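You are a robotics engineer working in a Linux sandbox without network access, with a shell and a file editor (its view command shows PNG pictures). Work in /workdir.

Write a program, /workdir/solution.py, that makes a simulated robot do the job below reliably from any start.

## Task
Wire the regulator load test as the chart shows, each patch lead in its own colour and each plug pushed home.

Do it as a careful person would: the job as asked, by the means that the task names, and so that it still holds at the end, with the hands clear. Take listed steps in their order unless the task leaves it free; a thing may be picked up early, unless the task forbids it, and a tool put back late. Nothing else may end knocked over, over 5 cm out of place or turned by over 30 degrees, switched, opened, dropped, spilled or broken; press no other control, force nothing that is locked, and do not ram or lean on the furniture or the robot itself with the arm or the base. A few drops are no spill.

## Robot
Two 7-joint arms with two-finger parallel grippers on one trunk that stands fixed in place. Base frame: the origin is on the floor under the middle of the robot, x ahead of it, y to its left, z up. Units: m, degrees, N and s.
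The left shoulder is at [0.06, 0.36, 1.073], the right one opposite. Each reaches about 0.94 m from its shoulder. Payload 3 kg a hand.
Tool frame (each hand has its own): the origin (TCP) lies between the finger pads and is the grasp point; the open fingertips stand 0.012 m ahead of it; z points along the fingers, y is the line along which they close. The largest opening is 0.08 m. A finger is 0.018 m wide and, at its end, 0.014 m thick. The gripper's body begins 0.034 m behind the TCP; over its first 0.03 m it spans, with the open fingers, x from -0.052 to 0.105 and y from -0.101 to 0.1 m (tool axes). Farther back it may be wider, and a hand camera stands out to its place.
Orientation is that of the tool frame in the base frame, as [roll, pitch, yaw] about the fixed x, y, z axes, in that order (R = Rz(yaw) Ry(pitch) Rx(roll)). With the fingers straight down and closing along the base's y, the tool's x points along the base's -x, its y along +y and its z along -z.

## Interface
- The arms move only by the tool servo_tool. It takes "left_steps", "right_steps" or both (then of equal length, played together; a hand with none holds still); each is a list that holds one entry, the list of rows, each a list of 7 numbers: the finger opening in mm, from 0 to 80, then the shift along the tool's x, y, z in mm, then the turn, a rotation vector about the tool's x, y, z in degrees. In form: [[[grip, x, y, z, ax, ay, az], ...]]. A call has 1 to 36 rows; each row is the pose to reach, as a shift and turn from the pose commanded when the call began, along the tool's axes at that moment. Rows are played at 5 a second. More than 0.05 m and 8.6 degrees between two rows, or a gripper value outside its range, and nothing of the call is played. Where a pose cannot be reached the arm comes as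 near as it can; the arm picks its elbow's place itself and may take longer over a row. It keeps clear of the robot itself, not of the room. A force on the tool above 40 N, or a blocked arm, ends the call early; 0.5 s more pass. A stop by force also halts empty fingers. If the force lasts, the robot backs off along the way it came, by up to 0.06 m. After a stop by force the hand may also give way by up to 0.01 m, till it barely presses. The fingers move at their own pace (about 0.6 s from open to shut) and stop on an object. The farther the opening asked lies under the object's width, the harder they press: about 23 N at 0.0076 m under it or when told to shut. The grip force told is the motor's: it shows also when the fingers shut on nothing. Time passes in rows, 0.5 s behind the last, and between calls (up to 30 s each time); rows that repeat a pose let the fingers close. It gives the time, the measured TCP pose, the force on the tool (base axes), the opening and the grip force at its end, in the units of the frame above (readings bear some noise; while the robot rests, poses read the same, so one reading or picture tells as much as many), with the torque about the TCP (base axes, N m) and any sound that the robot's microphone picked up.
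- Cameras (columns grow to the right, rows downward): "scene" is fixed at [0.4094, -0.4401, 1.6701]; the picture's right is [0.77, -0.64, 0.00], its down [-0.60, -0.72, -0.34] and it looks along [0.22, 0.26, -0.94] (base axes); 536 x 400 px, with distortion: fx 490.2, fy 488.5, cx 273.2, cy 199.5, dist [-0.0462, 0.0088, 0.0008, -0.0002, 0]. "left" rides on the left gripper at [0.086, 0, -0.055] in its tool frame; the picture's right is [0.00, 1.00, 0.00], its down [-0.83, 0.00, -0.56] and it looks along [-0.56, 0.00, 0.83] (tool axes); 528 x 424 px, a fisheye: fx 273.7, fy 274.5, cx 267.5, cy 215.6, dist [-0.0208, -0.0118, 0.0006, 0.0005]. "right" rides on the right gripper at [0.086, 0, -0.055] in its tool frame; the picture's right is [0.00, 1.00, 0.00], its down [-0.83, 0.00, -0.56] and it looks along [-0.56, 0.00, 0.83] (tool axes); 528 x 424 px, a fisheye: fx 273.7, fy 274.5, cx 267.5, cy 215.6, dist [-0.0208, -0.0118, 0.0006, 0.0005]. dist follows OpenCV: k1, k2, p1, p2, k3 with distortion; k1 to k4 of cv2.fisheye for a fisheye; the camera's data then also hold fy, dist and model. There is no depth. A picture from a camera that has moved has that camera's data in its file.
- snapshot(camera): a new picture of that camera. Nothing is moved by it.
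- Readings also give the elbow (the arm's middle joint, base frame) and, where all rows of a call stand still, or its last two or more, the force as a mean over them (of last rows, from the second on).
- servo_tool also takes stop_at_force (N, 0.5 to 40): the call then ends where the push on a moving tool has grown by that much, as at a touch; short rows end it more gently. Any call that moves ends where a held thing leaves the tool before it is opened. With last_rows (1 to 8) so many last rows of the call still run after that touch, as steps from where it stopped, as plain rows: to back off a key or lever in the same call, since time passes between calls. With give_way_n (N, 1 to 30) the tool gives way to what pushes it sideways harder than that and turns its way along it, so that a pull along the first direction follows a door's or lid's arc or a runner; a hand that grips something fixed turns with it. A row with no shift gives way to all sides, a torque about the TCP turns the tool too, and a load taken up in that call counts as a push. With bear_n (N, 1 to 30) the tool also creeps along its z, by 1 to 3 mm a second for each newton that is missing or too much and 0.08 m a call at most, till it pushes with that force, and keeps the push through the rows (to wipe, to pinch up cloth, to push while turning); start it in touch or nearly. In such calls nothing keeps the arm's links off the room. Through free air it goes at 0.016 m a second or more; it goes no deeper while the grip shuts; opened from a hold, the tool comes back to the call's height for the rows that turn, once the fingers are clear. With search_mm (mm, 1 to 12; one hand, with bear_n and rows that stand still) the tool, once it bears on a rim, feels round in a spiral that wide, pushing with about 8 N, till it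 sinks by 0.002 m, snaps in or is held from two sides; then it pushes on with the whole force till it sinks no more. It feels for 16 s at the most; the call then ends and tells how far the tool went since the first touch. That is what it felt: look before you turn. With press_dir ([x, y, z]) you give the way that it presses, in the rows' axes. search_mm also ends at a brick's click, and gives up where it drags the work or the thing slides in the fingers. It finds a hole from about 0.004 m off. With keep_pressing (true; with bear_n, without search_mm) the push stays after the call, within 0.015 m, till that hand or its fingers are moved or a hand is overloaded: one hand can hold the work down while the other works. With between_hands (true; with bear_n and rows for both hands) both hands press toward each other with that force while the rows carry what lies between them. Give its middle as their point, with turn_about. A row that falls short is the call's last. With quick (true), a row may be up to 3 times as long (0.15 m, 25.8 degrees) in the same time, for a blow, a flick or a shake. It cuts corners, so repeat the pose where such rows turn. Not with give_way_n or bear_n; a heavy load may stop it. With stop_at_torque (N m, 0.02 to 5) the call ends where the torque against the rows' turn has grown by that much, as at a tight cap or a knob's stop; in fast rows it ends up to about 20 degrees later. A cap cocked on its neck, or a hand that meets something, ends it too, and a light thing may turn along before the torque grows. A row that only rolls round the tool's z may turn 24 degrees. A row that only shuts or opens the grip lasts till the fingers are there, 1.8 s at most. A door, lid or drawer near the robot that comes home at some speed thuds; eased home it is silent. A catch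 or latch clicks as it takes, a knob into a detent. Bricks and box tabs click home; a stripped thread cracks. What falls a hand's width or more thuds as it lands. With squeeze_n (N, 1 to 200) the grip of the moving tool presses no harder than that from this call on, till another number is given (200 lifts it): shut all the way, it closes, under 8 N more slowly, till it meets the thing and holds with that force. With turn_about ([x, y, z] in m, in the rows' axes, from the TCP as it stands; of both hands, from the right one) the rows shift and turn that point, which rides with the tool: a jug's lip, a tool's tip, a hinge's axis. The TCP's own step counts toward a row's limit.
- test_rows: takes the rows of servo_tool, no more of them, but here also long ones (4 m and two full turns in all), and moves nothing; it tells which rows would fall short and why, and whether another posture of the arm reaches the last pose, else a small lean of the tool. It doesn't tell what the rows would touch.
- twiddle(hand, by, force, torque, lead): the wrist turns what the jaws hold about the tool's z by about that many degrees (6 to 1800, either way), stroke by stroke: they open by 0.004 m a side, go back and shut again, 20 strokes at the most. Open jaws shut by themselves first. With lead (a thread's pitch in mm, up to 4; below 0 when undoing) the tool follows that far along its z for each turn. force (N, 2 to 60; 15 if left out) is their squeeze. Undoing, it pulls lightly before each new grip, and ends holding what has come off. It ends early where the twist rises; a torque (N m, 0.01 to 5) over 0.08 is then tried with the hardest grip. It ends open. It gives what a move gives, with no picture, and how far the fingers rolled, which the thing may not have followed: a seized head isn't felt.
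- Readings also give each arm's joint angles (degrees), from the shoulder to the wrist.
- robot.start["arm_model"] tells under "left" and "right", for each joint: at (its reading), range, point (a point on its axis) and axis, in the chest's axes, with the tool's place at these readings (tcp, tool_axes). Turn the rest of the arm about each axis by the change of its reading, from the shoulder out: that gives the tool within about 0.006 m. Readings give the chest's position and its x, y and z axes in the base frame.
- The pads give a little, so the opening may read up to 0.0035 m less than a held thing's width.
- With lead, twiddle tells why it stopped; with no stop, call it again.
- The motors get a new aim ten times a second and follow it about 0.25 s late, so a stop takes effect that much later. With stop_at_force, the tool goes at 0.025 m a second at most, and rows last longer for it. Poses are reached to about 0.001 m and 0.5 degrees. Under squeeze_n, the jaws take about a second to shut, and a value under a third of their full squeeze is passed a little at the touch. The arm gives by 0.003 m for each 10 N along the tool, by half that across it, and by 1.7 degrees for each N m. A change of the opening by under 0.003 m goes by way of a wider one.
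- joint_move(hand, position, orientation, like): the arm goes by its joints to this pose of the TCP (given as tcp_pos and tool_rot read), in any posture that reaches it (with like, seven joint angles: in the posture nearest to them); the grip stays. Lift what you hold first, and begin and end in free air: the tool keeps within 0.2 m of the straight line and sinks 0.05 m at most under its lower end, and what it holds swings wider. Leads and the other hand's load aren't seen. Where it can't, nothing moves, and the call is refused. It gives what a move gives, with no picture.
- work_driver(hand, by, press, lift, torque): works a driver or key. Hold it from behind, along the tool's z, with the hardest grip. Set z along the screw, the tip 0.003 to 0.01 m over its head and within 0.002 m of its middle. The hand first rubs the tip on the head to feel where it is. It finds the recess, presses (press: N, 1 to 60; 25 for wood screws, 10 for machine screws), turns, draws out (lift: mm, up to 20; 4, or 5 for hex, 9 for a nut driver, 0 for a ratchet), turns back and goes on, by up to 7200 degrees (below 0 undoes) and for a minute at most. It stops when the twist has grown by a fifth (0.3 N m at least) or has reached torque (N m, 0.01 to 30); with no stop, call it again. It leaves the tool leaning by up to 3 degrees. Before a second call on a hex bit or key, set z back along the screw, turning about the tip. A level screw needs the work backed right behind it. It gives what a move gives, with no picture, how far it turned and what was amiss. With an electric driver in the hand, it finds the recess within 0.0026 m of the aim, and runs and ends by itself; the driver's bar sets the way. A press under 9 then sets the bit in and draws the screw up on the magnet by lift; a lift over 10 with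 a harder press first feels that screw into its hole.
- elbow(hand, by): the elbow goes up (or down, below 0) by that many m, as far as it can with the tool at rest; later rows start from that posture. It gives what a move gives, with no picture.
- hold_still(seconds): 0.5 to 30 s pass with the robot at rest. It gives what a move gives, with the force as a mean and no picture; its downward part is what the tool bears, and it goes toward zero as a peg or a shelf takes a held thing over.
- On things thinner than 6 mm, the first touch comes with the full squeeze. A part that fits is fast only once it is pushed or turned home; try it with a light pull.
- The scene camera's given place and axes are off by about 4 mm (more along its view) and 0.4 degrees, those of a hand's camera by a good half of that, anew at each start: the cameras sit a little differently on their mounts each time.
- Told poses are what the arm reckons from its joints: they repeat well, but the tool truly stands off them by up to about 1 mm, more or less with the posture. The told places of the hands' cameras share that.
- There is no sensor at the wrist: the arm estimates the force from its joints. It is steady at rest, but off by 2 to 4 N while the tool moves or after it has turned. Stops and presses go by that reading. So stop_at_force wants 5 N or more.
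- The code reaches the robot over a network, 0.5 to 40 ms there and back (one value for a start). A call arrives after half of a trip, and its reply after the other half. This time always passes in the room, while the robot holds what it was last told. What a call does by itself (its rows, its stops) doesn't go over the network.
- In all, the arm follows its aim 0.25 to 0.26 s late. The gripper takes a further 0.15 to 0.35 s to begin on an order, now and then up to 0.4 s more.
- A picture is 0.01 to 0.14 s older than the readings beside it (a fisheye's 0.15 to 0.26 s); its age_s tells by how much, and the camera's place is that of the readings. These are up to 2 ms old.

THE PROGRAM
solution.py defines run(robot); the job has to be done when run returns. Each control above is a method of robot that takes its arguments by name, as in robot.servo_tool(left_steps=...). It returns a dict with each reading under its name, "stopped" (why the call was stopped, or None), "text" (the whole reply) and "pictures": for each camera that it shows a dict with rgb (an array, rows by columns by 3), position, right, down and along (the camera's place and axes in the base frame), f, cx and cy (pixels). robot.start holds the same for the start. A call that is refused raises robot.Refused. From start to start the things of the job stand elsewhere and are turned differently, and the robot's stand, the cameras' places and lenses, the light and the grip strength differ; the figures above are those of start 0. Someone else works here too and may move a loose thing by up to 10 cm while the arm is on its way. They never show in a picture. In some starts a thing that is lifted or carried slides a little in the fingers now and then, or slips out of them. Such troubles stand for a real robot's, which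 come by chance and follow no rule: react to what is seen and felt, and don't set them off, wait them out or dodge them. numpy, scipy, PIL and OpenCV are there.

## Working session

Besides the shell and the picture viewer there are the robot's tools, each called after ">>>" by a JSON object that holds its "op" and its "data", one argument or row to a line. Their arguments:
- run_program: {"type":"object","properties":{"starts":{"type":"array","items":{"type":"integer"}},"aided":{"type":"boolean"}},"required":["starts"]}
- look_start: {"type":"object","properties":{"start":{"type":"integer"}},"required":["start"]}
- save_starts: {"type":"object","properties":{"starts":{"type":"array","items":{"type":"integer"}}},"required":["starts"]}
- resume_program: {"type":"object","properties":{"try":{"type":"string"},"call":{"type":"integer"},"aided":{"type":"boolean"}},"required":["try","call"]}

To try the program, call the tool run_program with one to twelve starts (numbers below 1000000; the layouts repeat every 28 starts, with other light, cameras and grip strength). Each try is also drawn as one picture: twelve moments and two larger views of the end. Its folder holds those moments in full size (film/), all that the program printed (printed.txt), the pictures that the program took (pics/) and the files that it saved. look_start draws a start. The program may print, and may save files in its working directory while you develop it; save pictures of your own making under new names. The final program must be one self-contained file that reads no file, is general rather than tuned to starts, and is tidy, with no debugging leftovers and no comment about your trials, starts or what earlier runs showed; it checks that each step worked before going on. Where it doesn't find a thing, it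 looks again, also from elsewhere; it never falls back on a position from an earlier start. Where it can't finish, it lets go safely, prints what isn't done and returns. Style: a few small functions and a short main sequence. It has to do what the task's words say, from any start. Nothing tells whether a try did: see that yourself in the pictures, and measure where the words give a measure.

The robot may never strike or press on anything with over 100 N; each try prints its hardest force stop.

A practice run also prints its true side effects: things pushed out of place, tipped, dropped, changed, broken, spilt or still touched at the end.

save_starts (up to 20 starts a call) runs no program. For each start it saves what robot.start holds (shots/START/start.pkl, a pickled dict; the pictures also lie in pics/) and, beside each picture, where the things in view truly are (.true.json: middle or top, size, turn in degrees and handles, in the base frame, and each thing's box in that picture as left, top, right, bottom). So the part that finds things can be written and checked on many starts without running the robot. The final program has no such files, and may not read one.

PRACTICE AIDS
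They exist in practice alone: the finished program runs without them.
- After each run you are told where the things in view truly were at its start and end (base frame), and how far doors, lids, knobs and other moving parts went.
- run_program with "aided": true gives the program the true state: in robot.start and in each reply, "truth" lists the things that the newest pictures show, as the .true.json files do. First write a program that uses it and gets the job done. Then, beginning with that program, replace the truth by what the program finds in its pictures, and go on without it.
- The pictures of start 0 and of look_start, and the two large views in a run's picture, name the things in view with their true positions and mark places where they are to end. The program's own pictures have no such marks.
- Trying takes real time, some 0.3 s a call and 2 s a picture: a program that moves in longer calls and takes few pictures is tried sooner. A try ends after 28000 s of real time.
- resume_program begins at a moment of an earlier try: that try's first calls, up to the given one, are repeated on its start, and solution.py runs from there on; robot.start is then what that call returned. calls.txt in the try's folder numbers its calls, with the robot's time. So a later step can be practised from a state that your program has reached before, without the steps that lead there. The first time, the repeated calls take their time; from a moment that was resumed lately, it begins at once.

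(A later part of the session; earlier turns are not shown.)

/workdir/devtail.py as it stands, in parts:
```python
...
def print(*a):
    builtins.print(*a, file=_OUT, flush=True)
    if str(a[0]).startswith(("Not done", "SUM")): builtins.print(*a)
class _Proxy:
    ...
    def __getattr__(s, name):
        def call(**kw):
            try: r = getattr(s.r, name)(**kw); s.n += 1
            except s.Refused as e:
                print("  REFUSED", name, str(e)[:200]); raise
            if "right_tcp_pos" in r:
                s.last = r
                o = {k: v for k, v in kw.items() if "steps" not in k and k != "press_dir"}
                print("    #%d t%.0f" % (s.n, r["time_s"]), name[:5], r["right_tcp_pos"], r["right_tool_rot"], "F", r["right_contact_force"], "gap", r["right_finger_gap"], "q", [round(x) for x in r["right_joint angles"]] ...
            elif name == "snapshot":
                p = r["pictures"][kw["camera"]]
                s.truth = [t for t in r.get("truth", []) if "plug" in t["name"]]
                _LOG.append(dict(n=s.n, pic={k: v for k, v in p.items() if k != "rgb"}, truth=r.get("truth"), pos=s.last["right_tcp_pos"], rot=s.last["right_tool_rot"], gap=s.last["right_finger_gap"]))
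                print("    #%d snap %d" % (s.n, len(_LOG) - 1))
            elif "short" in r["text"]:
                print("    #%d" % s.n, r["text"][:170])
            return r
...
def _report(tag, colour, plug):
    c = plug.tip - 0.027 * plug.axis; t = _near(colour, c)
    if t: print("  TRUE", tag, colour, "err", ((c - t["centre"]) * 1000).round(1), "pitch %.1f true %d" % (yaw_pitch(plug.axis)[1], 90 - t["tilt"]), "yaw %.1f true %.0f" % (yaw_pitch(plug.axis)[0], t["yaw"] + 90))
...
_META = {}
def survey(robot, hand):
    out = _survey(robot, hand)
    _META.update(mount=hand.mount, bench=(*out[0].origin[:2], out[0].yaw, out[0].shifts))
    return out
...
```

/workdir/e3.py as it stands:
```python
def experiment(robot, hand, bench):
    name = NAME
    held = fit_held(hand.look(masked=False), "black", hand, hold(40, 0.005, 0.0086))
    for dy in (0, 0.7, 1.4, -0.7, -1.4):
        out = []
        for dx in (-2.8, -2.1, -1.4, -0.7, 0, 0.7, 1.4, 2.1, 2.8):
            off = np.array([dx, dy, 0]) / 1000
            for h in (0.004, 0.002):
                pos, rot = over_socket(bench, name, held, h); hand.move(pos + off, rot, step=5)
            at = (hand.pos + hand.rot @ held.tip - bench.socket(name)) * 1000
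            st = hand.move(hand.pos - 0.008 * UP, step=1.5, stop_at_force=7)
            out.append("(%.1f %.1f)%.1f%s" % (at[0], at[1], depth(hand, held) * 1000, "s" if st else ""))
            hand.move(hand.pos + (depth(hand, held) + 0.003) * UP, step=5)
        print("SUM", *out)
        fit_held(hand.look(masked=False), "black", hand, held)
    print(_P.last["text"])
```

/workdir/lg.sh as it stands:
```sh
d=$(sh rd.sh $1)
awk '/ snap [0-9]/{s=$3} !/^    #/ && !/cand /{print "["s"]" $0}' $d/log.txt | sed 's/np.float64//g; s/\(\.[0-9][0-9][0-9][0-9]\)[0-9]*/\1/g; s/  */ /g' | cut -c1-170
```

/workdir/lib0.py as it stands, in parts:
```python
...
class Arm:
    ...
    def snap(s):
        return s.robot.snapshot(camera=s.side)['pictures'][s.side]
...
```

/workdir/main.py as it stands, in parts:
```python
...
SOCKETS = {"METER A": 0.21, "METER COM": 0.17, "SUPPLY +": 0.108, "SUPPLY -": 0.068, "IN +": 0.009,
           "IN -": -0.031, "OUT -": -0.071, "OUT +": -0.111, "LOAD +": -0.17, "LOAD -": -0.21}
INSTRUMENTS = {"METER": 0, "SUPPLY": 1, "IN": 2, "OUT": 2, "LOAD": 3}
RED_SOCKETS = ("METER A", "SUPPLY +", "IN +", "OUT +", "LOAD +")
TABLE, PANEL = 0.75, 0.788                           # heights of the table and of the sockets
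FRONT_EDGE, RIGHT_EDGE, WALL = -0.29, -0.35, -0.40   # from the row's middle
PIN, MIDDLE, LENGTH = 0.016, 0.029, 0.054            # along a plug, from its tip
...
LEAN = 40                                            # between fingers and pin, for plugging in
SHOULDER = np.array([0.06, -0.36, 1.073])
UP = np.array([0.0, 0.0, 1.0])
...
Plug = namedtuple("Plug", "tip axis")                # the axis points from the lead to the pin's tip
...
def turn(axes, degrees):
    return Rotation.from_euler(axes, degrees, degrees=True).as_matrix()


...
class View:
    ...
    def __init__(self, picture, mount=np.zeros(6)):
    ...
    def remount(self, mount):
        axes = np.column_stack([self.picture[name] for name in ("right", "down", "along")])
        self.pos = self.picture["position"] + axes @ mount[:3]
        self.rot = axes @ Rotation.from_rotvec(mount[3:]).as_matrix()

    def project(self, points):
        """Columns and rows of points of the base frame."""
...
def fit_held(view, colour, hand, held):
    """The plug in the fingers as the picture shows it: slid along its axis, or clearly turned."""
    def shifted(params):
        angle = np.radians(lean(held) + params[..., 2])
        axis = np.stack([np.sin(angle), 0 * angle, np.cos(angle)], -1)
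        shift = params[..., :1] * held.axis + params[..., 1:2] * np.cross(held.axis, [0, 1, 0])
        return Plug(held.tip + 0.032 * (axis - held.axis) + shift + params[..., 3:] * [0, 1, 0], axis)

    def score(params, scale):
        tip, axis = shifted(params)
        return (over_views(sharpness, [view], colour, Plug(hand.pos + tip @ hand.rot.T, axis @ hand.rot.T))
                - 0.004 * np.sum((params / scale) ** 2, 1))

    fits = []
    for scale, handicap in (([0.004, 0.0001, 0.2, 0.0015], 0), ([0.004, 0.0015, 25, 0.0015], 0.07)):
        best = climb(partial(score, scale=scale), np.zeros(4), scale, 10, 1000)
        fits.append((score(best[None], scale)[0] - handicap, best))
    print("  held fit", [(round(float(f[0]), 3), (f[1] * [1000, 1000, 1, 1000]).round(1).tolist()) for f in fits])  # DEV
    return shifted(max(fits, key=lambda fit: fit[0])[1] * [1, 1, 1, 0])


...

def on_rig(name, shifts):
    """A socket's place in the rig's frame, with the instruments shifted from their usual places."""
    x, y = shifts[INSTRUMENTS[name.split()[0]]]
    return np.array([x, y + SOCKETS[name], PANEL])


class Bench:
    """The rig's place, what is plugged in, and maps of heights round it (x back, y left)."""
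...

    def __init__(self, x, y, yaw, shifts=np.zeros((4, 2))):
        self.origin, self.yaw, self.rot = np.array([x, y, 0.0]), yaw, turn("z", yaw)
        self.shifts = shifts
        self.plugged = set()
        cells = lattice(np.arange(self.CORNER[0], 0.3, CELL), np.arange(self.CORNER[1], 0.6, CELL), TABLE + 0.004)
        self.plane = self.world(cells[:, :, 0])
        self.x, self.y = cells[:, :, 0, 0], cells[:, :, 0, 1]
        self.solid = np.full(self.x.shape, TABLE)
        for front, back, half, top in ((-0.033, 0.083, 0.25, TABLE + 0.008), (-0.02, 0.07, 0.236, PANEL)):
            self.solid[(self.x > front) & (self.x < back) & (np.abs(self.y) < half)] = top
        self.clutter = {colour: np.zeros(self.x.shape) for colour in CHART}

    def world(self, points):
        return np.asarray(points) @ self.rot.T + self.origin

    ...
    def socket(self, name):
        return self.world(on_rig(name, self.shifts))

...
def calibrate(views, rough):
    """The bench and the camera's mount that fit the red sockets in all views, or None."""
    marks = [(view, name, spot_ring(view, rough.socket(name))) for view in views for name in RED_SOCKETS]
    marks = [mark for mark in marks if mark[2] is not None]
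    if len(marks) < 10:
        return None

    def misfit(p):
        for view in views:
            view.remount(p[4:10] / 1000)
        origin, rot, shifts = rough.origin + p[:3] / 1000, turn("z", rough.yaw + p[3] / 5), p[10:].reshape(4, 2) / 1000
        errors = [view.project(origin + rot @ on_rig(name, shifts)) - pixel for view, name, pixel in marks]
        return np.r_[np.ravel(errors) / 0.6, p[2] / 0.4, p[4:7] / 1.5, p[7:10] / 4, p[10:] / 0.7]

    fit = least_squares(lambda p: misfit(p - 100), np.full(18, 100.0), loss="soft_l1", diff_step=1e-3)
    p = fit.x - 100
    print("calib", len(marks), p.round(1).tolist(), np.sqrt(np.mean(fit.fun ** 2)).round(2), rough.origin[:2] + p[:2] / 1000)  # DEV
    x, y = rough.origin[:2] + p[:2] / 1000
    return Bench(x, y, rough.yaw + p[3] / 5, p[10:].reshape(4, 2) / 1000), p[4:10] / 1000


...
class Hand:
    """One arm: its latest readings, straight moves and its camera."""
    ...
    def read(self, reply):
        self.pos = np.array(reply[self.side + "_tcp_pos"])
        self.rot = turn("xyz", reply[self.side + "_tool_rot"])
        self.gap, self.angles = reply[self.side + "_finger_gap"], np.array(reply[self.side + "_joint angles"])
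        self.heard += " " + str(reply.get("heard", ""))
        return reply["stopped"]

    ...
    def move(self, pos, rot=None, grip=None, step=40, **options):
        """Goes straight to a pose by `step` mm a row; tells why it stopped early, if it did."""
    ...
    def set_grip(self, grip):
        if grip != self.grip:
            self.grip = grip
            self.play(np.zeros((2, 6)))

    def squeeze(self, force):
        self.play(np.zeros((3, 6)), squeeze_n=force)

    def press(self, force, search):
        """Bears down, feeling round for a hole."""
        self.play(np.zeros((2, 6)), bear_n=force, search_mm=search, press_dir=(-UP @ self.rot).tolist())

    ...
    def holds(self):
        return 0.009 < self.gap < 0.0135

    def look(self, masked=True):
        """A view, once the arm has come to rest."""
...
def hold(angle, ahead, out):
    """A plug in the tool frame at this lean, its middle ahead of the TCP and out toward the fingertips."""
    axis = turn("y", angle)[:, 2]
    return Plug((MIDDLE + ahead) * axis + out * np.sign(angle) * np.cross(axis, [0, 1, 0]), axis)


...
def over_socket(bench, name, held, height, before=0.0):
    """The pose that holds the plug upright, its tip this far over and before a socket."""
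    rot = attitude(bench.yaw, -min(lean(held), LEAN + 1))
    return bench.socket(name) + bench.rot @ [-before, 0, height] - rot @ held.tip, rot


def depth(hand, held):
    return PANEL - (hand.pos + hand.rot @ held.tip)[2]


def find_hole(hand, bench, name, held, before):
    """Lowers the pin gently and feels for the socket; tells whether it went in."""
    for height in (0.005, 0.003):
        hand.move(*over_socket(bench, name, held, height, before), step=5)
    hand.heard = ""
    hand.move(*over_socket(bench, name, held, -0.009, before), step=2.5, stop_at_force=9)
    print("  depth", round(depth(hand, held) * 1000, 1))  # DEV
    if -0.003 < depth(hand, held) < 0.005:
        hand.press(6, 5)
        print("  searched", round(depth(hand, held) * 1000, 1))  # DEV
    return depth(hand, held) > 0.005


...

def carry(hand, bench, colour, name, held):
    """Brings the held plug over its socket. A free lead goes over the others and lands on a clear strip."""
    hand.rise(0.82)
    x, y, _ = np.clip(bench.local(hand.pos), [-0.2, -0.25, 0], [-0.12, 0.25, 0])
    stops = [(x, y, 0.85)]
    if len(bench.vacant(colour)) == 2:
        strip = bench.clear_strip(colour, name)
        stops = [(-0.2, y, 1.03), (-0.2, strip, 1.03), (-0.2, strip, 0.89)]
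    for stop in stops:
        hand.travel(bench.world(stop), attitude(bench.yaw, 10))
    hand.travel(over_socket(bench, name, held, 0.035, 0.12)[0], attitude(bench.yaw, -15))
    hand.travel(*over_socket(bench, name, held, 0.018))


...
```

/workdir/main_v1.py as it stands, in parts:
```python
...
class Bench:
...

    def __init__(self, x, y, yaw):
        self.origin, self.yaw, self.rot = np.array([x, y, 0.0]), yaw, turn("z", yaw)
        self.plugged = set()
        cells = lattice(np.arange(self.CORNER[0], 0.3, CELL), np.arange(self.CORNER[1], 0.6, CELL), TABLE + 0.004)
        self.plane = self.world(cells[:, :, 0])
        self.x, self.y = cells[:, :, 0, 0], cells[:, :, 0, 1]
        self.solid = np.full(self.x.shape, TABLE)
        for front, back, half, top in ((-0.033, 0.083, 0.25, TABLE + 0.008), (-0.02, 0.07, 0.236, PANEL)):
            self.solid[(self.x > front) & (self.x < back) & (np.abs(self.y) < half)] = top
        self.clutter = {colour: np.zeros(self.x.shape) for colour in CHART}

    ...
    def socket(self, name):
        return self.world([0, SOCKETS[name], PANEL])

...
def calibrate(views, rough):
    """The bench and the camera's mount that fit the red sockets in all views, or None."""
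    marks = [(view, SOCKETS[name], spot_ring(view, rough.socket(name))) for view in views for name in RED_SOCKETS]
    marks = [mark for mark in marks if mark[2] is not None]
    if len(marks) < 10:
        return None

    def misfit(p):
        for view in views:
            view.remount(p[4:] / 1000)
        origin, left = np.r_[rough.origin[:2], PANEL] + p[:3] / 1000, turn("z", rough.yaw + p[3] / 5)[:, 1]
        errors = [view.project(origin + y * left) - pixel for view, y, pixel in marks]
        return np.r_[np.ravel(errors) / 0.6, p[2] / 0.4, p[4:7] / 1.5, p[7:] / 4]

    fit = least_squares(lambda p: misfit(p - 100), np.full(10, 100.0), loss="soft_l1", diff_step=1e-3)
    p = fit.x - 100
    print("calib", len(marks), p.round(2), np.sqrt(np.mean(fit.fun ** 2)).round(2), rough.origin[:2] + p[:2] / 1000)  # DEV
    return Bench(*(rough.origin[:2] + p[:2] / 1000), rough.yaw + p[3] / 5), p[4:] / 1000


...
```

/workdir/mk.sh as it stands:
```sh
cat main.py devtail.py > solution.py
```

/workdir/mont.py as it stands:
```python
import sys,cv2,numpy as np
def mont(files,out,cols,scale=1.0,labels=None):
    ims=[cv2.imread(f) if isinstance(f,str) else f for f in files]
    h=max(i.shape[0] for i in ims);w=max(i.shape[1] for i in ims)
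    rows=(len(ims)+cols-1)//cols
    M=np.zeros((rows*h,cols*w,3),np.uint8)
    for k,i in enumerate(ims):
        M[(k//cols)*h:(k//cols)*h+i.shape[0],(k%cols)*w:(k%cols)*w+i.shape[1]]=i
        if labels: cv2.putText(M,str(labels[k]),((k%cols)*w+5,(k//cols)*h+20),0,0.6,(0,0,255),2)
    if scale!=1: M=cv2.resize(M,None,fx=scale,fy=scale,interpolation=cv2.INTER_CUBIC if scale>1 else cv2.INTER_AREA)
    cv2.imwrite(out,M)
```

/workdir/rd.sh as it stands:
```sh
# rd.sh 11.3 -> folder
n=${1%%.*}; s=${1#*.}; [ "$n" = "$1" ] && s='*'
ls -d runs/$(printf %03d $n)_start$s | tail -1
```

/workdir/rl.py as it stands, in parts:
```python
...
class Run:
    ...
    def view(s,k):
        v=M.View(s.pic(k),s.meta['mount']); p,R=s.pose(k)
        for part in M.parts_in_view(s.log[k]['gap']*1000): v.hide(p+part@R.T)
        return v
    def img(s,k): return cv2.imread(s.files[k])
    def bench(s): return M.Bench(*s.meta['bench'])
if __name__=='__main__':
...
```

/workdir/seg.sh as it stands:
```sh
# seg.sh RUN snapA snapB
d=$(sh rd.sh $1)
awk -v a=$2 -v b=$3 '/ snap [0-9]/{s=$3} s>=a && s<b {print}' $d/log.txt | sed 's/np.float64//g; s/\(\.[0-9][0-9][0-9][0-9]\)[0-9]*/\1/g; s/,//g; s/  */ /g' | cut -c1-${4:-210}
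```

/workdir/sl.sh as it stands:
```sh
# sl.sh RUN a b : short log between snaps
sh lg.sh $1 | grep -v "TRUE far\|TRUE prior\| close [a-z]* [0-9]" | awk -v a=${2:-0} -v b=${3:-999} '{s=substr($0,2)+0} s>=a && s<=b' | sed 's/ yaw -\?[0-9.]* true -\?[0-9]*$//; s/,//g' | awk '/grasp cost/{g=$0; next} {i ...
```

```bash
cd /workdir && cat > t10.py <<'EOF'
"""calibration vs where the plugs really went in"""
import sys,re,numpy as np, main as M
from rl import Run
np.set_printoptions(suppress=True,precision=1,linewidth=200)
for run in sys.argv[1].split(','):
    r=Run(run); b=r.bench(); L=open(r.d+'/log.txt').read().split('\n')
    print(run,[l for l in L if l.startswith('calib')][0])
    D=[];Y=[]
    for l in L:
        if 'held fit' in l: y=float(re.findall(r'-?[\d.]+',l)[4])
        if 'pushed' in l and 'snap' in l:
            p=np.array([float(x) for x in l[l.index('[')+1:l.index(']')].split()]); n=min(M.SOCKETS,key=lambda n:np.linalg.norm(b.socket(n)-p)); D.append((M.SOCKETS[n],*((p-b.socket(n))[:2]*1000),y))
    D=np.array(sorted(D)[::-1]); print('   dx',D[:,1]); print('   dy',D[:,2],' held y',np.median(D[:,3]))
EOF
python3 t10.py 11.0,11.1,11.3,13.1,13.2,13.5,13.8,13.10,13.19
```

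```text
11.0 calib 17 [5.6, 0.2, -0.1, -5.1, -0.3, -0.6, 0.7, 0.2, 2.7, -2.9, -0.0, 0.4, -0.0, -1.4, 0.0, -0.2, 0.0, 1.1] 0.31 [ 0.71456805 -0.28075168]
   dx [ 0.2  0.4  1.   0.5  1.  -0.4 -0.3  1.3 -0.9  0.1]
   dy [ 0.3 -0.   2.1  2.1  0.9  1.   0.7  0.9 -0.3 -0.4]  held y 0.5
11.1 calib 16 [5.5, 0.3, 0.0, -4.3, -0.8, -1.9, -0.8, -1.5, 1.0, -1.5, 0.1, 0.9, -0.0, -1.2, -0.1, -0.3, 0.0, 0.6] 0.34 [ 0.66351884 -0.17873259]
   dx [ 1.6  0.9  1.4  1.   1.1  1.1  0.6 -2.7 -0.2  1.7]
   dy [-0.9 -1.   1.1  1.2  0.3  0.4 -0.2  0.2 -1.1 -1.1]  held y 1.3
11.3 calib 16 [7.4, -3.7, -0.0, -0.8, 0.4, 0.9, -1.5, -1.7, 1.3, 2.2, -0.1, 0.2, 0.1, -1.5, 0.0, -0.1, 0.0, 1.3] 0.43 [ 0.76435693 -0.17971885]
   dx [0.3 0.5 2.7 0.6 0.8 2.9 0.6 0.8]
   dy [-1.   0.5  0.5 -0.6 -0.5 -0.5 -1.5 -1.4]  held y 1.8
13.1 calib 17 [5.5, 1.0, 0.1, -4.5, -0.8, -1.9, -1.1, -1.4, 1.0, -0.9, 0.1, 0.2, 0.1, 0.0, -0.1, -0.1, 0.0, -0.2] 0.36 [ 0.66352852 -0.17800567]
   dx [-0.7  2.   0.6  0.   1.1  0.8  0.6  0.3 -1.  -0.6]
   dy [-1.2 -1.  -0.8 -0.8 -0.6 -0.6 -0.5 -1.  -0.8 -0.9]  held y 1.4
13.2 calib 16 [1.7, -2.6, 0.1, -5.2, 0.0, -2.1, -1.6, -1.7, 0.8, -0.8, 0.0, 0.2, -0.0, 0.2, 0.0, -0.1, 0.0, -0.2] 0.36 [ 0.66267228 -0.28064726]
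   dx [ 2.2  0.7  1.9  1.4  1.7  2.   0.2  1.2 -0.4]
   dy [0.3 0.3 0.3 0.2 0.5 0.1 0.2 0.1 0.2]  held y 0.0
13.5 calib 18 [4.3, 2.2, -0.0, -5.6, 2.3, 0.4, 1.9, -3.3, 4.1, 4.1, 0.0, -0.1, 0.0, -0.0, -0.0, 0.0, -0.0, 0.0] 0.43 [ 0.6623291 -0.230805 ]
   dx [4.5 1.8 1.7 1.9 0.9 0.9 1.8]
   dy [-0.  -0.1 -0.2 -0.4 -0.2 -0.5 -0.2]  held y 0.7
13.8 calib 16 [3.4, 3.8, -0.1, -5.5, 1.9, -0.2, 1.2, -2.3, -1.8, 0.2, 0.1, -0.2, -0.1, -0.1, 0.1, 0.1, -0.1, 0.2] 0.57 [ 0.76342601 -0.18115522]
   dx [-1.   1.6  1.   0.5  1.8  2.   1.4  1.5]
   dy [ 0.9  0.6  0.6  0.2  0.4  0.4  0.3 -0. ]  held y -0.75
13.10 calib 17 [1.0, 3.4, 0.0, -4.7, 0.4, 0.2, -1.0, -0.5, 2.0, -6.5, 0.1, -0.2, -0.0, -0.0, -0.0, 0.1, -0.0, 0.1] 0.34 [ 0.76403207 -0.17855553]
   dx [ 0.5  0.1  1.3  1.3 -0.1  0.7  2.5  0.5]
   dy [-0.9 -0.9 -0.9 -0.8 -1.  -1.1 -0.9 -1.4]  held y 1.2000000000000002
13.19 calib 10 [11.9, 7.6, -0.2, -34.7, 0.7, 1.6, -0.8, -0.9, 1.7, -2.2, 0.0, 0.0, 0.0, 0.0, 0.0, -0.1, -0.0, 0.1] 0.29 [ 0.76286715 -0.17739343]
   dx [ 0.3 -3.   0.1  0.3  0.1  1.7 -1.   0.1  0.1  1.8]
   dy [-2.  -2.5 -2.  -2.  -1.7 -2.2 -1.8 -1.7 -1.3 -1.6]  held y 1.45
```

```bash
cd /workdir && sh seg.sh 13.10 22 23 250 | sed -n 5,12p;  sh seg.sh 13.10 26 27 250 | sed -n 6,9p; sh sl.sh 13.19 30 37; sh sl.sh 13.1 34 44; sh seg.sh 13.10 59 60 400 | grep "#387"; python3 rl.py 13.10 0,92 2 1
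```

```text
 grasp cost 0.00 [ 0.5568 -0.0244 0.7646] gap 22 lean 40 tilt 50
 #100 t141 servo [0.5568 -0.0236 0.7806] [180.0 -49.6 156.8] F [1.5 1.0 3.8] gap 0.022 q [4 58 25 83 14 78 41] 
 #101 t143 servo [0.5568 -0.0241 0.7677] [-179.7 -49.6 156.4] F [-0.1 0.1 -1.1] gap 0.022 q [5 59 25 82 14 78 41] {'stop_at_force': 8} stopped in row 7 (right hand): the force on the tool changed by as much as was asked; the 
 #102 t144 servo [0.5573 -0.0247 0.8698] [179.7 -49.9 156.8] F [-0.4 -0.4 -1.7] gap 0.022 q [2 48 27 86 17 84 44] 
== yellow IN + False
 #103 t146 joint [0.5951 -0.0535 0.9044] [178.0 -26.6 168.0] F [-1.3 -0.6 -2.0] gap 0.022 q [15 35 12 93 11 73 33] {'hand': 'right' 'position': [0.5956 -0.0535 0.9049] 'orientation': [178.1478 -26.4891 167.8918] 'like': [14.8226 34.8848 12.0700 92.81
 #104 t147 joint [0.6336 -0.0825 0.9398] [-180.0 -5.0 -179.8] F [-0.4 -0.5 -3.1] gap 0.022 q [17 26 9 102 -2 57 27] {'hand': 'right' 'position': [0.6339 -0.0823 0.94] 'orientation': [-180.0 -4.9999 -179.9448] 'like': [18.5025 25.9019 7.6503 101.8767 
 #105 t148 servo [0.6337 -0.0827 0.9401] [-180.0 -5.0 -179.8] F [-1.1 0.2 -3.2] gap 0.08 q [17 26 9 102 -2 57 27] 
 #120 t166 servo [0.5574 -0.0244 0.7805] [179.5 -50.0 157.0] F [-0.3 -0.1 -0.3] gap 0.0216 q [5 58 25 83 15 79 41] 
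 #121 t168 servo [0.5566 -0.0241 0.7676] [-179.7 -49.8 156.3] F [-1.1 0.5 0.0] gap 0.0216 q [5 59 24 82 15 78 41] {'stop_at_force': 8} stopped in row 7 (right hand): the force on the tool changed by as much as was asked; the 
 #122 t169 servo [0.5566 -0.0241 0.7676] [-179.7 -49.8 156.3] F [-0.3 0.1 -1.7] gap 0.0112 q [5 59 24 82 15 78 41] 
 #123 t170 servo [0.5567 -0.024 0.8204] [180.0 -50.1 156.5] F [-0.4 0.2 -0.9] gap 0.0112 q [4 53 25 85 16 81 42] 
[30] TRUE close yellow err [-1. 1.7 -0.9] pitch 13.2 true 15
[30] grasp cost 0.06 [ 0.6161 -0.0279 0.7681] gap 22 lean 37 tilt 40
[30] lay [ 0.611 -0.045 0.765] [180. -50. 165.]
[31] held fit [(0.46 [-1.3 0.0 -0.0 1.4]) (0.394 [-1.9 1.7 12.7 1.5])]
[31] TRUE held yellow err [-2.1 0.8 0. ] pitch 86.2 true 90
[31] depth 0.2
[31] searched 10.6
[31] pushed 16.0 snap [ 0.7597 -0.0099 0.772 ]
[32]== yellow METER COM True
[34]red ranked [[0.43 0.0] [0.22 1.0]] [([-0.231 -0.055 0.755] [-1.0 0.0]) ([-0.229 -0.099 0.755] [0.0 -0.0])]
[34] grasp cost 0.01 [ 0.5385 -0.2768 0.7646] gap 22 lean 40 tilt 50
[36] TRUE close red err [-0.5 1.6 0. ] pitch 0.0 true 0
[36] grasp cost 0.00 [ 0.5385 -0.2772 0.7646] gap 22 lean 40 tilt 50
[37] held fit [(0.553 [0.2 -0.0 0.0 1.3]) (0.496 [0.4 1.3 3.7 1.3])]
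[37] TRUE held red err [-0.1 0.2 0.2] pitch 89.9 true 89
[37] depth 0.2
[37] searched 10.7
[37] pushed 14.3 [ 0.7639 -0.0713 0.7737]
[37] pushed 17.9 [ 0.7656 -0.0711 0.7701]
[34] TRUE close red err [0.5 1.1 0. ] pitch 0.0 true 0
[34] grasp cost 0.60 [ 0.4756 -0.2575 0.7675] gap 22 lean 70 tilt 20
[34] lay [ 0.485 -0.248 0.768] [-180. -20. -180.]
[35] held fit [(0.519 [1.8 -0.0 0.0 1.4]) (0.458 [2.0 0.6 3.0 1.3])]
[35] TRUE held red err [-1.2 0.8 0. ] pitch 89.7 true 89
[35] depth 1.2
[35] searched 10.0
[35] pushed 13.5 [0.6635 0.0308 0.7745]
[35] pushed 13.4 [0.6624 0.0316 0.7746]
[36] held fit [(0.556 [-0.4 0.0 -0.0 1.6]) (0.509 [0.4 1.3 6.7 1.6])]
[36] TRUE held red err [-1.7 1.2 0.6] pitch 89.8 true 90
[36] depth -0.8
[36] searched 9.5
[36] pushed 15.1 snap [0.6625 0.031 0.7729]
[37]== red METER A True
[39]red ranked [[4.51 0.0]] [([-0.132 0.155 0.757] [13.0 4.0])]
[39] grasp cost 4.29 [ 0.5295 -0.0216 0.7653] gap 65 lean 92 tilt -10
[41] TRUE close red err [0.4 2.6 0.4] pitch 6.6 true 6
[41] grasp cost 4.15 [ 0.5251 -0.0192 0.7646] gap 45 lean 91 tilt -10
[41] lay [0.501 0.016 0.765] [-180. 1. -180.]
[42] held fit [(0.482 [-3.9 -0.0 -0.0 1.4]) (0.428 [-3.6 -1.1 -3.9 1.5])]
[42] TRUE held red err [5.1 1.2 0.3] pitch 77.1 true 68
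[42] depth 0.5
[42] searched 0.6
[43] held fit [(0.522 [0.1 -0.0 -0.0 1.2]) (0.457 [0.1 -0.3 -3.1 1.2])]
[43] TRUE held red err [5.4 1.3 0.6] pitch 77.5 true 68
[43] depth 0.6
[43] searched 4.2
[44] held fit [(0.53 [-0.1 -0.0 0.0 1.5]) (0.471 [0.2 -1.5 -0.6 1.5])]
[44] TRUE held red err [5.1 0.8 0.4] pitch 77.6 true 69
[44] depth 0.4
[44] searched 0.8
[44] lay [0.507 0.016 0.765] [-180. -36. -180.]
[44]== red SUPPLY + False
 #387 t505 servo [0.6183 -0.4531 0.8887] [-177.2 -7.9 150.1] F [0.1 4.5 1.6] gap 0.0032 q [-6 21 -4 117 2 50 19] stopped in row 9 (right hand): the force on the tool passed its limit at 45 N (the reading 
runs/013_start10 93 93
```

View /workdir/v/a.png

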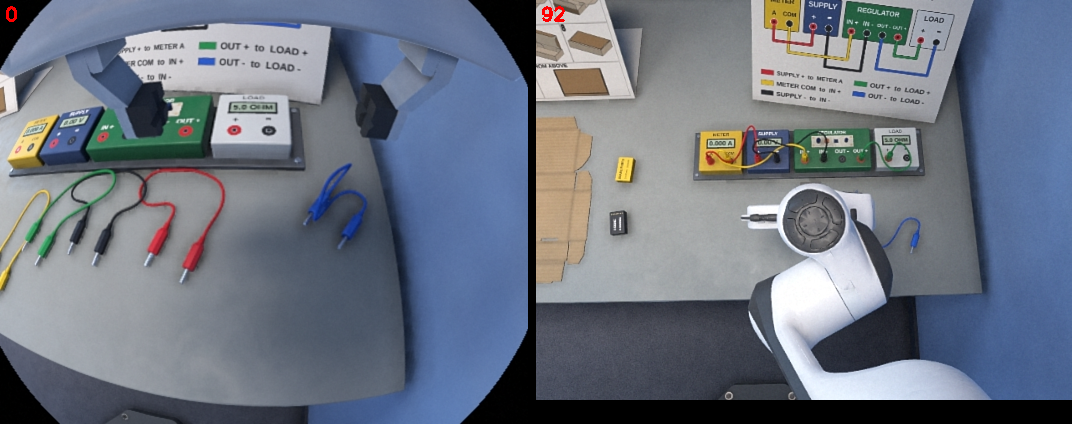

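```bash
cd /workdir && grep -h "#376 \|#387 " runs/013_start10/log.txt | cut -c100-700; grep -h "#295 " runs/013_start5/log.txt | cut -c300-900; sed -n 374,380p runs/013_start10/calls.txt | cut -c1-300; sh seg.sh 13.19 37 39 190 | grep "#" | head -20; cat runs/013_start10/printed.txt
```

```text
[21, 39, -30, 130, -6, -10, 43]   stopped in row 3 (right hand): the force on the tool passed its limit at 40 N (the reading 
[-6, 21, -4, 117, 2, 50, 19]   stopped in row 9 (right hand): the force on the tool passed its limit at 45 N (the reading 
8, 20.743623403887643, -23.24127598636098, 132.7446521066787, -15.213012693951297, 11.787532490957398, 48.7200335130176]} pop stopped (right hand): the force on the tool passed its limit at 248 N (the readings are fr 
374 486.4 s servo_tool
375 488.2 s servo_tool
376 489.2 s servo_tool
377 490.4 s joint_move
378 491.4 s joint_move
379 492.9 s joint_move
380 494.6 s servo_tool
 #243 snap 37
 #244 t329 servo [0.7537 -0.0701 0.8279] [-179.9 40.1 180.0] F [0.2 0.1 -2.2] gap 0.0113 q [49 52 -30 101 -7 -3 44] 
 #245 t330 servo [0.7542 -0.0696 0.8256] [179.8 39.8 -179.9] F [-0.4 -0.9 -1.2] gap 0.0113 q [48 52 -29 101 -7 -3 44] 
 #246 t331 servo [0.7543 -0.0691 0.8226] [179.8 40.1 -179.9] F [-0.5 0.5 1.2] gap 0.0113 q [48 53 -29 100 -7 -4 44] {'stop_at_force': 9} stopped in row 5 (right hand): the force on the tool 
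 #247 t337 servo [0.7554 -0.0717 0.8121] [179.8 40.0 -179.4] F [2.0 2.2 2.7] gap 0.0113 q [47 54 -28 100 -7 -5 43] {'bear_n': 6 'search_mm': 5} stopped in row 2 (right hand): it sank and bea
 #248 t339 servo [0.7551 -0.0716 0.8085] [179.6 40.4 -179.7] F [-7.1 -3.2 17.6] gap 0.0113 q [48 55 -29 100 -7 -5 44] {'stop_at_force': 26} 
 #249 t341 servo [0.755 -0.0716 0.809] [179.6 40.5 -179.7] F [-1.3 0.0 -1.3] gap 0.0202 q [48 55 -29 100 -6 -6 44] 
 #250 t342 servo [0.7587 -0.0698 0.8044] [-179.3 31.6 -179.7] F [-9.9 -4.7 10.4] gap 0.0206 q [40 52 -19 95 -8 7 39] 
 #251 t343 servo [0.7633 -0.0695 0.804] [179.8 31.7 -179.8] F [-2.4 -1.6 -0.6] gap 0.0204 q [38 52 -18 94 -8 7 38] 
 #252 t344 servo [0.7634 -0.0713 0.8042] [179.8 32.2 -179.9] F [-2.9 -2.6 -1.1] gap 0.0115 q [39 52 -19 95 -8 6 38] 
 #253 t345 servo [0.7634 -0.0713 0.8041] [179.7 32.3 -179.9] F [-5.0 -5.9 12.7] gap 0.0115 q [39 52 -19 95 -8 6 38] {'stop_at_force': 26} 
 #254 t347 servo [0.7638 -0.0694 0.8301] [179.3 31.9 179.9] F [-0.6 0.5 -0.5] gap 0.0115 q [38 49 -18 96 -8 8 37] 
 #255 t348 hold_ [0.7638 -0.0694 0.8299] [179.3 31.9 179.9] F [-0.3 0.3 -0.3] gap 0.0115 q [38 49 -18 96 -8 8 37] {'seconds': 0.6} 
 #256 snap 38
 #257 t349 servo [0.7636 -0.069 0.8226] [179.8 32.2 -179.8] F [-0.3 -0.9 2.0] gap 0.0115 q [39 50 -19 96 -8 7 38] 
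 #258 t350 servo [0.7636 -0.0702 0.8204] [-179.6 31.9 -180.0] F [1.4 -0.8 0.9] gap 0.0115 q [39 51 -19 95 -8 8 38] 
 #259 t351 servo [0.7635 -0.0699 0.8165] [-179.6 31.9 -180.0] F [0.2 1.0 1.0] gap 0.0115 q [39 51 -19 95 -8 8 38] {'stop_at_force': 9} stopped in row 5 (right hand): the force on the tool ch
 #260 t356 servo [0.7632 -0.071 0.8071] [-179.5 32.4 -179.9] F [4.0 -0.3 2.9] gap 0.0115 q [40 52 -20 95 -8 6 39] {'bear_n': 6 'search_mm': 5} stopped in row 2 (right hand): it sank and bear
 #261 t357 servo [0.7632 -0.0712 0.8048] [-179.5 32.6 -179.9] F [-6.9 -5.4 19.5] gap 0.0115 q [40 53 -20 94 -8 6 39] {'stop_at_force': 26} 
 #262 t360 servo [0.7631 -0.0712 0.8052] [-179.4 32.6 -179.8] F [-1.5 -0.4 -0.1] gap 0.0204 q [40 53 -20 95 -8 6 39] 
Not done: the blue lead isn't plugged into OUT -.
Not done: the blue lead isn't plugged into LOAD -.
SUM cpu 81 calls 630 pics 93 bla+ yel- yel- yel+ yel+ red+ red+ blu- blu- blu- gre+ gre+ bla+ blu-
```

```bash
cd /workdir && python3 - <<'EOF'
s=open('main.py').read()
def rep(a,b):
    global s
    assert s.count(a)>=1,a
    s=s.replace(a,b)
rep("    return shifted(max(fits, key=lambda fit: fit[0])[1] * [1, 1, 1, 0])","    return shifted(max(fits, key=lambda fit: fit[0])[1])")
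rep('''def on_rig(name, shifts):
    """A socket's place in the rig's frame, with the instruments shifted from their usual places."""
    x, y = shifts[INSTRUMENTS[name.split()[0]]]
    return np.array([x, y + SOCKETS[name], PANEL])


''','')
rep("def __init__(self, x, y, yaw, shifts=np.zeros((4, 2))):","def __init__(self, x, y, yaw):")
rep("        self.shifts = shifts\n","")
rep("self.world(on_rig(name, self.shifts))","self.world([0, SOCKETS[name], PANEL])")
rep('''INSTRUMENTS = {"METER": 0, "SUPPLY": 1, "IN": 2, "OUT": 2, "LOAD": 3}\n''','')
rep('''        origin, rot, shifts = rough.origin + p[:3] / 1000, turn("z", rough.yaw + p[3] / 5), p[10:].reshape(4, 2) / 1000
        errors = [view.project(origin + rot @ on_rig(name, shifts)) - pixel for view, name, pixel in marks]
        return np.r_[np.ravel(errors) / 0.6, p[2] / 0.4, p[4:7] / 1.5, p[7:10] / 4, p[10:] / 0.7]
''','''        origin, rot = rough.origin + p[:3] / 1000, turn("z", rough.yaw + p[3] / 5)
        errors = [view.project(origin + rot @ [0, SOCKETS[name], PANEL]) - pixel for view, name, pixel in marks]
        return np.r_[np.ravel(errors) / 0.6, p[2] / 0.4, p[4:7] / 1.5, p[7:] / 4]
''')
rep("np.full(18, 100.0)","np.full(10, 100.0)")
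rep("view.remount(p[4:10] / 1000)","view.remount(p[4:] / 1000)")
rep("rough.yaw + p[3] / 5, p[10:].reshape(4, 2) / 1000), p[4:10] / 1000","rough.yaw + p[3] / 5), p[4:] / 1000")
open('main.py','w').write(s)
s=open('devtail.py').read()
rep(", out[0].shifts","")
rep('(r["stopped"] or "")[:90]','(r["stopped"] or "")[:90 if "limit" not in (r["stopped"] or "") else 400]')
rep('and k != "press_dir"','and k not in ("press_dir", "hand", "position", "orientation", "like")')
open('devtail.py','w').write(s)
s=open('rl.py').read(); rep("M.Bench(*s.meta['bench'])","M.Bench(*s.meta['bench'][:3])"); open('rl.py','w').write(s)
EOF
cat > mkx.py <<'EOF'
"""mkx.py expfile RUN:snap,RUN:snap... : builds an experiment(robot, hand, bench, info) for resume_program; prints the call numbers."""
import sys,numpy as np, main as M
from rl import Run
cases=[]
for a in sys.argv[2].split(','):
    run,k=a.split(':'); r=Run(run); k=int(k); l=r.log[k]; b=r.bench(); pl=set()
    for line in open(r.d+'/log.txt'):
        if ' snap %d\n'%k in line: break
        if line.startswith('==') and 'True' in line: pl.add(' '.join(line.split()[2:4]))
    cases.append(dict(tag=a,pos=list(l['pos']),mount=r.meta['mount'].tolist(),bench=[float(x) for x in r.meta['bench'][:3]],plugged=sorted(pl),colour=l.get('colour'),held=[x.tolist() for x in l.get('held',[])]))
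    print(r.d[5:],'call',l['n'])
s=open('main.py').read()+open('devtail.py').read()+open(sys.argv[1]).read()+f'''
def _run(robot):
    hand = Hand(robot, "right")
    info = min({cases}, key=lambda c: np.linalg.norm(hand.pos - c["pos"]))
    hand.mount = np.array(info["mount"]); bench = Bench(*info["bench"]); hand.arm.wall = bench.origin[1] + WALL
    _META.update(mount=hand.mount, bench=info["bench"])
    bench.plugged = set(info["plugged"]); hand.grip = 0 if hand.holds() else round(hand.gap * 1000)
    info["name"] = min(SOCKETS, key=lambda n: np.linalg.norm(bench.socket(n) - hand.pos))
    if info["held"]: info["held"] = Plug(*map(np.array, info["held"]))
    print("SUM", info["tag"])
    experiment(robot, hand, bench, info)
'''
open('solution.py','w').write(s)
EOF
sed -i 's/def experiment(robot, hand, bench):/def experiment(robot, hand, bench, info):/; s/name = NAME/name = info["name"]/' e3.py; python3 mkx.py e3.py 13.19:11
```

```text
013_start19 call 55
```

>>> {"op": "resume_program", "data": {
  "try": "013_start19",
  "call": 55,
  "aided": true
}}

```text
start 19: the program ran to its end; ended at 264 s after 193 calls; force stops 0; side effects: lt black lead b is still touched; picture: runs/014_start19/film.png
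truly, at the start (base frame, m): yellow patch lead middle [0.674, 0.06, 0.753]; yellow patch plug middle [0.585, 0.021, 0.756], turned -53.0 degrees; yellow patch plug middle [0.611, -0.014, 0.756], turned -53.0 degrees; green patch lead middle [0.715, -0.087, 0.759]; green patch plug middle [0.668, -0.092, 0.756], turned -112.0 degrees; green patch plug middle [0.651, -0.133, 0.756], turned -112.0 degrees; black patch lead middle [0.628, -0.15, 0.753]; black patch plug middle [0.533, -0.12, 0.756], turned -74.0 degrees; black patch plug middle [0.545, -0.162, 0.756], turned -74.0 degrees; red patch lead middle [0.626, -0.255, 0.753]; red patch plug middle [0.531, -0.235, 0.756], turned -89.0 degrees; red patch plug middle [0.532, -0.279, 0.756], turned -89.0 degrees; blue patch lead middle [0.703, -0.48, 0.753]; blue patch plug middle [0.617, -0.434, 0.756], turned -106.0 degrees; blue patch plug middle [0.606, -0.476, 0.756], turned -106.0 degrees; logic analyser middle [0.64, 0.23, 0.758], turned 7.0 degrees
truly, at the end (base frame, m): yellow patch lead middle [0.674, 0.06, 0.753]; yellow patch plug middle [0.585, 0.021, 0.756], turned -53.0 degrees; yellow patch plug middle [0.611, -0.014, 0.756], turned -53.0 degrees; green patch lead middle [0.715, -0.087, 0.759]; green patch plug middle [0.668, -0.092, 0.756], turned -112.0 degrees; green patch plug middle [0.651, -0.133, 0.756], turned -112.0 degrees; black patch lead middle [0.766, -0.233, 0.808]; black patch plug middle [0.65, -0.225, 0.757], turned -82.0 degrees; black patch plug middle [0.766, -0.213, 0.818], turned -90.0 degrees; red patch lead middle [0.626, -0.259, 0.753]; red patch plug middle [0.531, -0.235, 0.756], turned -90.0 degrees; red patch plug middle [0.532, -0.279, 0.756], turned -90.0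 degrees; blue patch lead middle [0.703, -0.48, 0.753]; blue patch plug middle [0.617, -0.434, 0.756], turned -106.0 degrees; blue patch plug middle [0.606, -0.476, 0.756], turned -106.0 degrees; wiring chart middle [1.007, -0.26, 0.883], turned -86.0 degrees
truly, parts that move: brown kit box inner wall turns from 90 (shut) to 0 (open) degrees: 0 at the start, 0 to 0 on the way, 0 at the end
SUM 13.19:11
SUM (-2.7 0.1)0.1s (-1.7 -0.2)0.1s (-1.5 -0.1)0.1s (0.0 0.1)0.9s (-0.8 0.3)0.2s (0.8 0.0)5.3 (1.6 -0.1)4.8 (1.7 0.7)1.8s (2.6 -0.4)1.6s
SUM (-2.9 0.0)0.3s (-1.8 1.0)-0.0s (-1.5 0.7)0.2s (-1.1 1.8)0.1s (0.6 1.3)1.8 (0.7 0.4)1.8s (1.2 -0.1)4.8 (2.2 0.5)1.5s (2.0 0.6)1.4s
SUM (-2.7 1.8)-0.1s (-1.6 2.2)0.2s (-1.6 2.1)0.0s (-0.9 1.5)-0.0s (-0.0 1.9)-0.1s (0.6 1.7)1.5s (1.3 0.1)5.2 (1.9 1.2)0.9s (2.8 1.2)0.1s
SUM (-2.3 -0.8)0.0s (-1.6 -1.2)0.2s (-0.8 -1.1)0.1s (-0.8 -1.8)-0.0s (0.1 -1.8)1.5s (0.4 -1.5)4.4 (0.8 -1.0)4.5 (1.8 -0.8)4.9 (3.1 -0.6)1.8s
SUM (-2.4 -1.3)-0.0s (-2.0 -0.9)0.1s (-1.0 -1.6)0.2s (-0.6 -1.3)1.1s (0.6 -0.7)1.8 (1.4 -0.8)4.7 (1.6 -1.7)4.8 (1.7 -1.1)5.6 (2.9 -2.1)1.2s
SUM cpu 3 calls 193 pics 7
```

```bash
cd /workdir && python3 - <<'EOF'
s=open('main.py').read()
a=s.index("def find_hole("); b=s.index("def carry(")
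s=s[:a]+'''def peck(hand, bench, name, held, before):
    """Lowers the pin gently, this far before the socket; tells how deep it got."""
    if depth(hand, held) > -0.002:
        hand.move(hand.pos + (depth(hand, held) + 0.004) * UP, step=5)
    for height in (0.005, 0.003):
        hand.move(*over_socket(bench, name, held, height, before), step=5)
    hand.move(hand.pos - 0.011 * UP, step=2, stop_at_force=7)
    return depth(hand, held)


def find_hole(hand, bench, name, held):
    """Pecks along the line on which a plug can swing in the fingers, and feels round where it dips."""
    depths = {}
    for before in np.array([0, -1, 1, -2, 2, -3, -4, 3, -5, -6]) * 0.0022:
        depths[before] = peck(hand, bench, name, held, before)
        deepest = max(depths, key=depths.get)
        on_panel = [d for d in depths.values() if d > depths[deepest] - 0.0025]
        if depths[deepest] > min(0.0025, min(on_panel) + 0.0009):
            break
    else:
        deepest = -0.002
    print("  pecks", [round(float(d) * 1000, 1) for d in depths.values()])  # DEV
    if deepest != before:
        peck(hand, bench, name, held, deepest)
    if depth(hand, held) < 0.005:
        hand.press(6, 4)
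        print("  searched", round(depth(hand, held) * 1000, 1))  # DEV
    return 0.0022 < depth(hand, held) < 0.0135


def straighten(hand, bench, name, held):
    """Stands a plug upright whose tip is in the socket, letting it swing in a light grip."""
    reach = (held.tip - PINCH) @ held.axis
    axis = -UP @ hand.rot
    upright = Plug(held.tip + reach * (axis - held.axis), axis)
    shift = (bench.socket(name) - hand.pos - hand.rot @ upright.tip) @ bench.rot[:, 0]
    print("  straighten", round(shift * 1000, 1))  # DEV
    if abs(shift) < 0.003:
        return held
    hand.squeeze(5)
    hand.move(hand.pos + shift * bench.rot[:, 0] - max(0.006 - depth(hand, upright), 0) * UP, step=0.5)
    hand.squeeze(200)
    return upright


def push(hand, held):
    """Pushes the plug down its socket; tells whether it snapped home."""
    hand.move(hand.pos - (PIN + 0.011 - depth(hand, held)) * UP, step=2.5, stop_at_force=28)
    print("  pushed", round(depth(hand, held) * 1000, 1), hand.heard, (hand.pos + hand.rot @ held.tip).round(4))  # DEV
    return "snap" in hand.heard


def push_afresh(hand, bench, name, sunk):
    """Lets a plug that stands in its socket right itself, grips it fully and pushes it home."""
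    held = hold(LEAN - 8, 0.005, 0.002)
    hand.set_grip(18)
    for _ in range(2):
        hand.move(*over_socket(bench, name, held, -sunk), step=5, stop_at_force=12)
    hand.set_grip(0)
    return hand.holds() and push(hand, held)


'''+s[b:]
s=s.replace("SHOULDER = ","PINCH = np.array([-0.004, 0, 0.008])                 # where the fingertips hold a plug, in the tool frame\nSHOULDER = ")
open('main.py','w').write(s)
EOF
cat > e4.py <<'EOF'
def experiment(robot, hand, bench, info):
    name, colour = info["name"], info["colour"]
    held = fit_held(hand.look(masked=False), colour, hand, info["held"]); hand.heard = ""
    if find_hole(hand, bench, name, held):
        hand.look(); _report("found", colour, Plug(hand.pos + hand.rot @ held.tip, hand.rot @ held.axis))
        held = straighten(hand, bench, name, held)
        hand.look(); _report("straight", colour, Plug(hand.pos + hand.rot @ held.tip, hand.rot @ held.axis))
        print("SUM", push(hand, held) or push_afresh(hand, bench, name, min(depth(hand, held), 0.012)))
    hand.look(); _report("end", colour, Plug(hand.pos + hand.rot @ held.tip, hand.rot @ held.axis))
EOF
python3 mkx.py e4.py 13.2:72,13.1:42,13.5:31
```

```text
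013_start2 call 518
013_start1 call 301
013_start5 call 179
```

>>> {"op": "resume_program", "data": {
  "try": "013_start2",
  "call": 518,
  "aided": true
}}

```text
start 2: the program ran to its end; ended at 730 s after 49 calls; force stops 0; side effects: lt green lead b is still touched; lt green lead is still touched; picture: runs/015_start2/film.png
truly, at the start (base frame, m): yellow patch lead middle [0.605, -0.115, 0.753]; yellow patch plug middle [0.545, -0.139, 0.756], turned -91.0 degrees; yellow patch plug middle [0.544, -0.183, 0.756], turned -91.0 degrees; green patch lead middle [0.573, -0.209, 0.755]; green patch plug middle [0.543, -0.233, 0.756], turned -86.0 degrees; green patch plug middle [0.546, -0.277, 0.756], turned -86.0 degrees; black patch lead middle [0.547, -0.288, 0.753]; black patch plug middle [0.457, -0.269, 0.756], turned -99.0 degrees; black patch plug middle [0.45, -0.313, 0.756], turned -99.0 degrees; red patch lead middle [0.543, -0.389, 0.753]; red patch plug middle [0.449, -0.364, 0.756], turned -92.0 degrees; red patch plug middle [0.448, -0.408, 0.756], turned -92.0 degrees; blue patch lead middle [0.572, -0.476, 0.753]; blue patch plug middle [0.483, -0.516, 0.756], turned -53.0 degrees; blue patch plug middle [0.51, -0.551, 0.756], turned -53.0 degrees; logic analyser middle [0.54, 0.13, 0.758], turned 7.0 degrees
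truly, at the end (base frame, m): yellow patch lead middle [0.658, -0.17, 0.82]; yellow patch plug middle [0.664, -0.11, 0.799], turned -90.0 degrees; yellow patch plug middle [0.664, -0.271, 0.799], turned -44.0 degrees; green patch lead middle [0.649, -0.433, 0.814]; green patch plug middle [0.664, -0.391, 0.8], turned -85.0 degrees; green patch plug middle [0.663, -0.45, 0.799], turned 0.0 degrees; black patch lead middle [0.702, -0.245, 0.87]; black patch plug middle [0.664, -0.212, 0.799], turned -90.0 degrees; black patch plug middle [0.664, -0.311, 0.799], turned -90.0 degrees; red patch lead middle [0.651, -0.128, 0.817]; red patch plug middle [0.664, -0.07, 0.799], turned 135.0 degrees; red patch plug middle [0.664, -0.172, 0.8], turned -88.0 degrees; blue patch lead middle [0.703, -0.411, 0.833]; blue patch plug middle [0.664, -0.351, 0.799], turned -90.0 degrees; blue patch plug middle [0.664, -0.49, 0.799], turned 45.0 degrees; wiring chart middle [0.916, -0.217, 0.883], turned -96.0 degrees
truly, parts that move: brown kit box left front ear turns from 90 (shut) to 0 (open) degrees: -0 at the start, -0 to -0 on the way, -0 at the end
SUM 13.2:72
SUM True
SUM cpu 1 calls 49 pics 5
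```

>>> {"op": "resume_program", "data": {
  "try": "013_start1",
  "call": 301,
  "aided": true
}}

```text
start 1: the program ran to its end; ended at 456 s after 42 calls; force stops 1, the hardest at 40 N; side effects: lt red lead b is still touched; lt yellow lead is still touched; picture: runs/016_start1/film.png
truly, at the start (base frame, m): yellow patch lead middle [0.562, 0.053, 0.753]; yellow patch plug middle [0.472, 0.091, 0.756], turned -100.0 degrees; yellow patch plug middle [0.465, 0.048, 0.756], turned -100.0 degrees; green patch lead middle [0.603, -0.082, 0.753]; green patch plug middle [0.535, -0.041, 0.756], turned -104.0 degrees; green patch plug middle [0.524, -0.084, 0.756], turned -104.0 degrees; black patch lead middle [0.604, -0.253, 0.755]; black patch plug middle [0.544, -0.267, 0.756], turned -101.0 degrees; black patch plug middle [0.535, -0.31, 0.756], turned -101.0 degrees; red patch lead middle [0.546, -0.316, 0.753]; red patch plug middle [0.474, -0.251, 0.756], turned -119.0 degrees; red patch plug middle [0.452, -0.29, 0.756], turned -119.0 degrees; blue patch lead middle [0.592, -0.413, 0.767]; blue patch plug middle [0.522, -0.37, 0.756], turned -113.0 degrees; blue patch plug middle [0.505, -0.411, 0.756], turned -113.0 degrees; logic analyser middle [0.54, 0.23, 0.758], turned 7.0 degrees
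truly, at the end (base frame, m): yellow patch lead middle [0.672, -0.097, 0.82]; yellow patch plug middle [0.664, -0.01, 0.799], turned 179.0 degrees; yellow patch plug middle [0.664, -0.171, 0.8], turned -88.0 degrees; green patch lead middle [0.602, -0.098, 0.756]; green patch plug middle [0.546, -0.035, 0.756], turned -123.0 degrees; green patch plug middle [0.522, -0.084, 0.756], turned -114.0 degrees; black patch lead middle [0.699, -0.131, 0.845]; black patch plug middle [0.664, -0.112, 0.799], turned -90.0 degrees; black patch plug middle [0.664, -0.211, 0.799], turned -90.0 degrees; red patch lead middle [0.669, 0.004, 0.822]; red patch plug middle [0.664, 0.03, 0.799], turned -90.0 degrees; red patch plug middle [0.664, -0.072, 0.8], turned 90.0 degrees; blue patch lead middle [0.592, -0.413, 0.767]; blue patch plug middle [0.522, -0.37, 0.756], turned -113.0 degrees; blue patch plug middle [0.505, -0.411, 0.756], turned -113.0 degrees; wiring chart middle [0.862, -0.07, 0.883], turned -82.0 degrees
truly, parts that move: brown kit box inner wall turns from 90 (shut) to 0 (open) degrees: 0 at the start, 0 to 0 on the way, 0 at the end
SUM 13.1:42
SUM True
SUM cpu 1 calls 42 pics 5
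```

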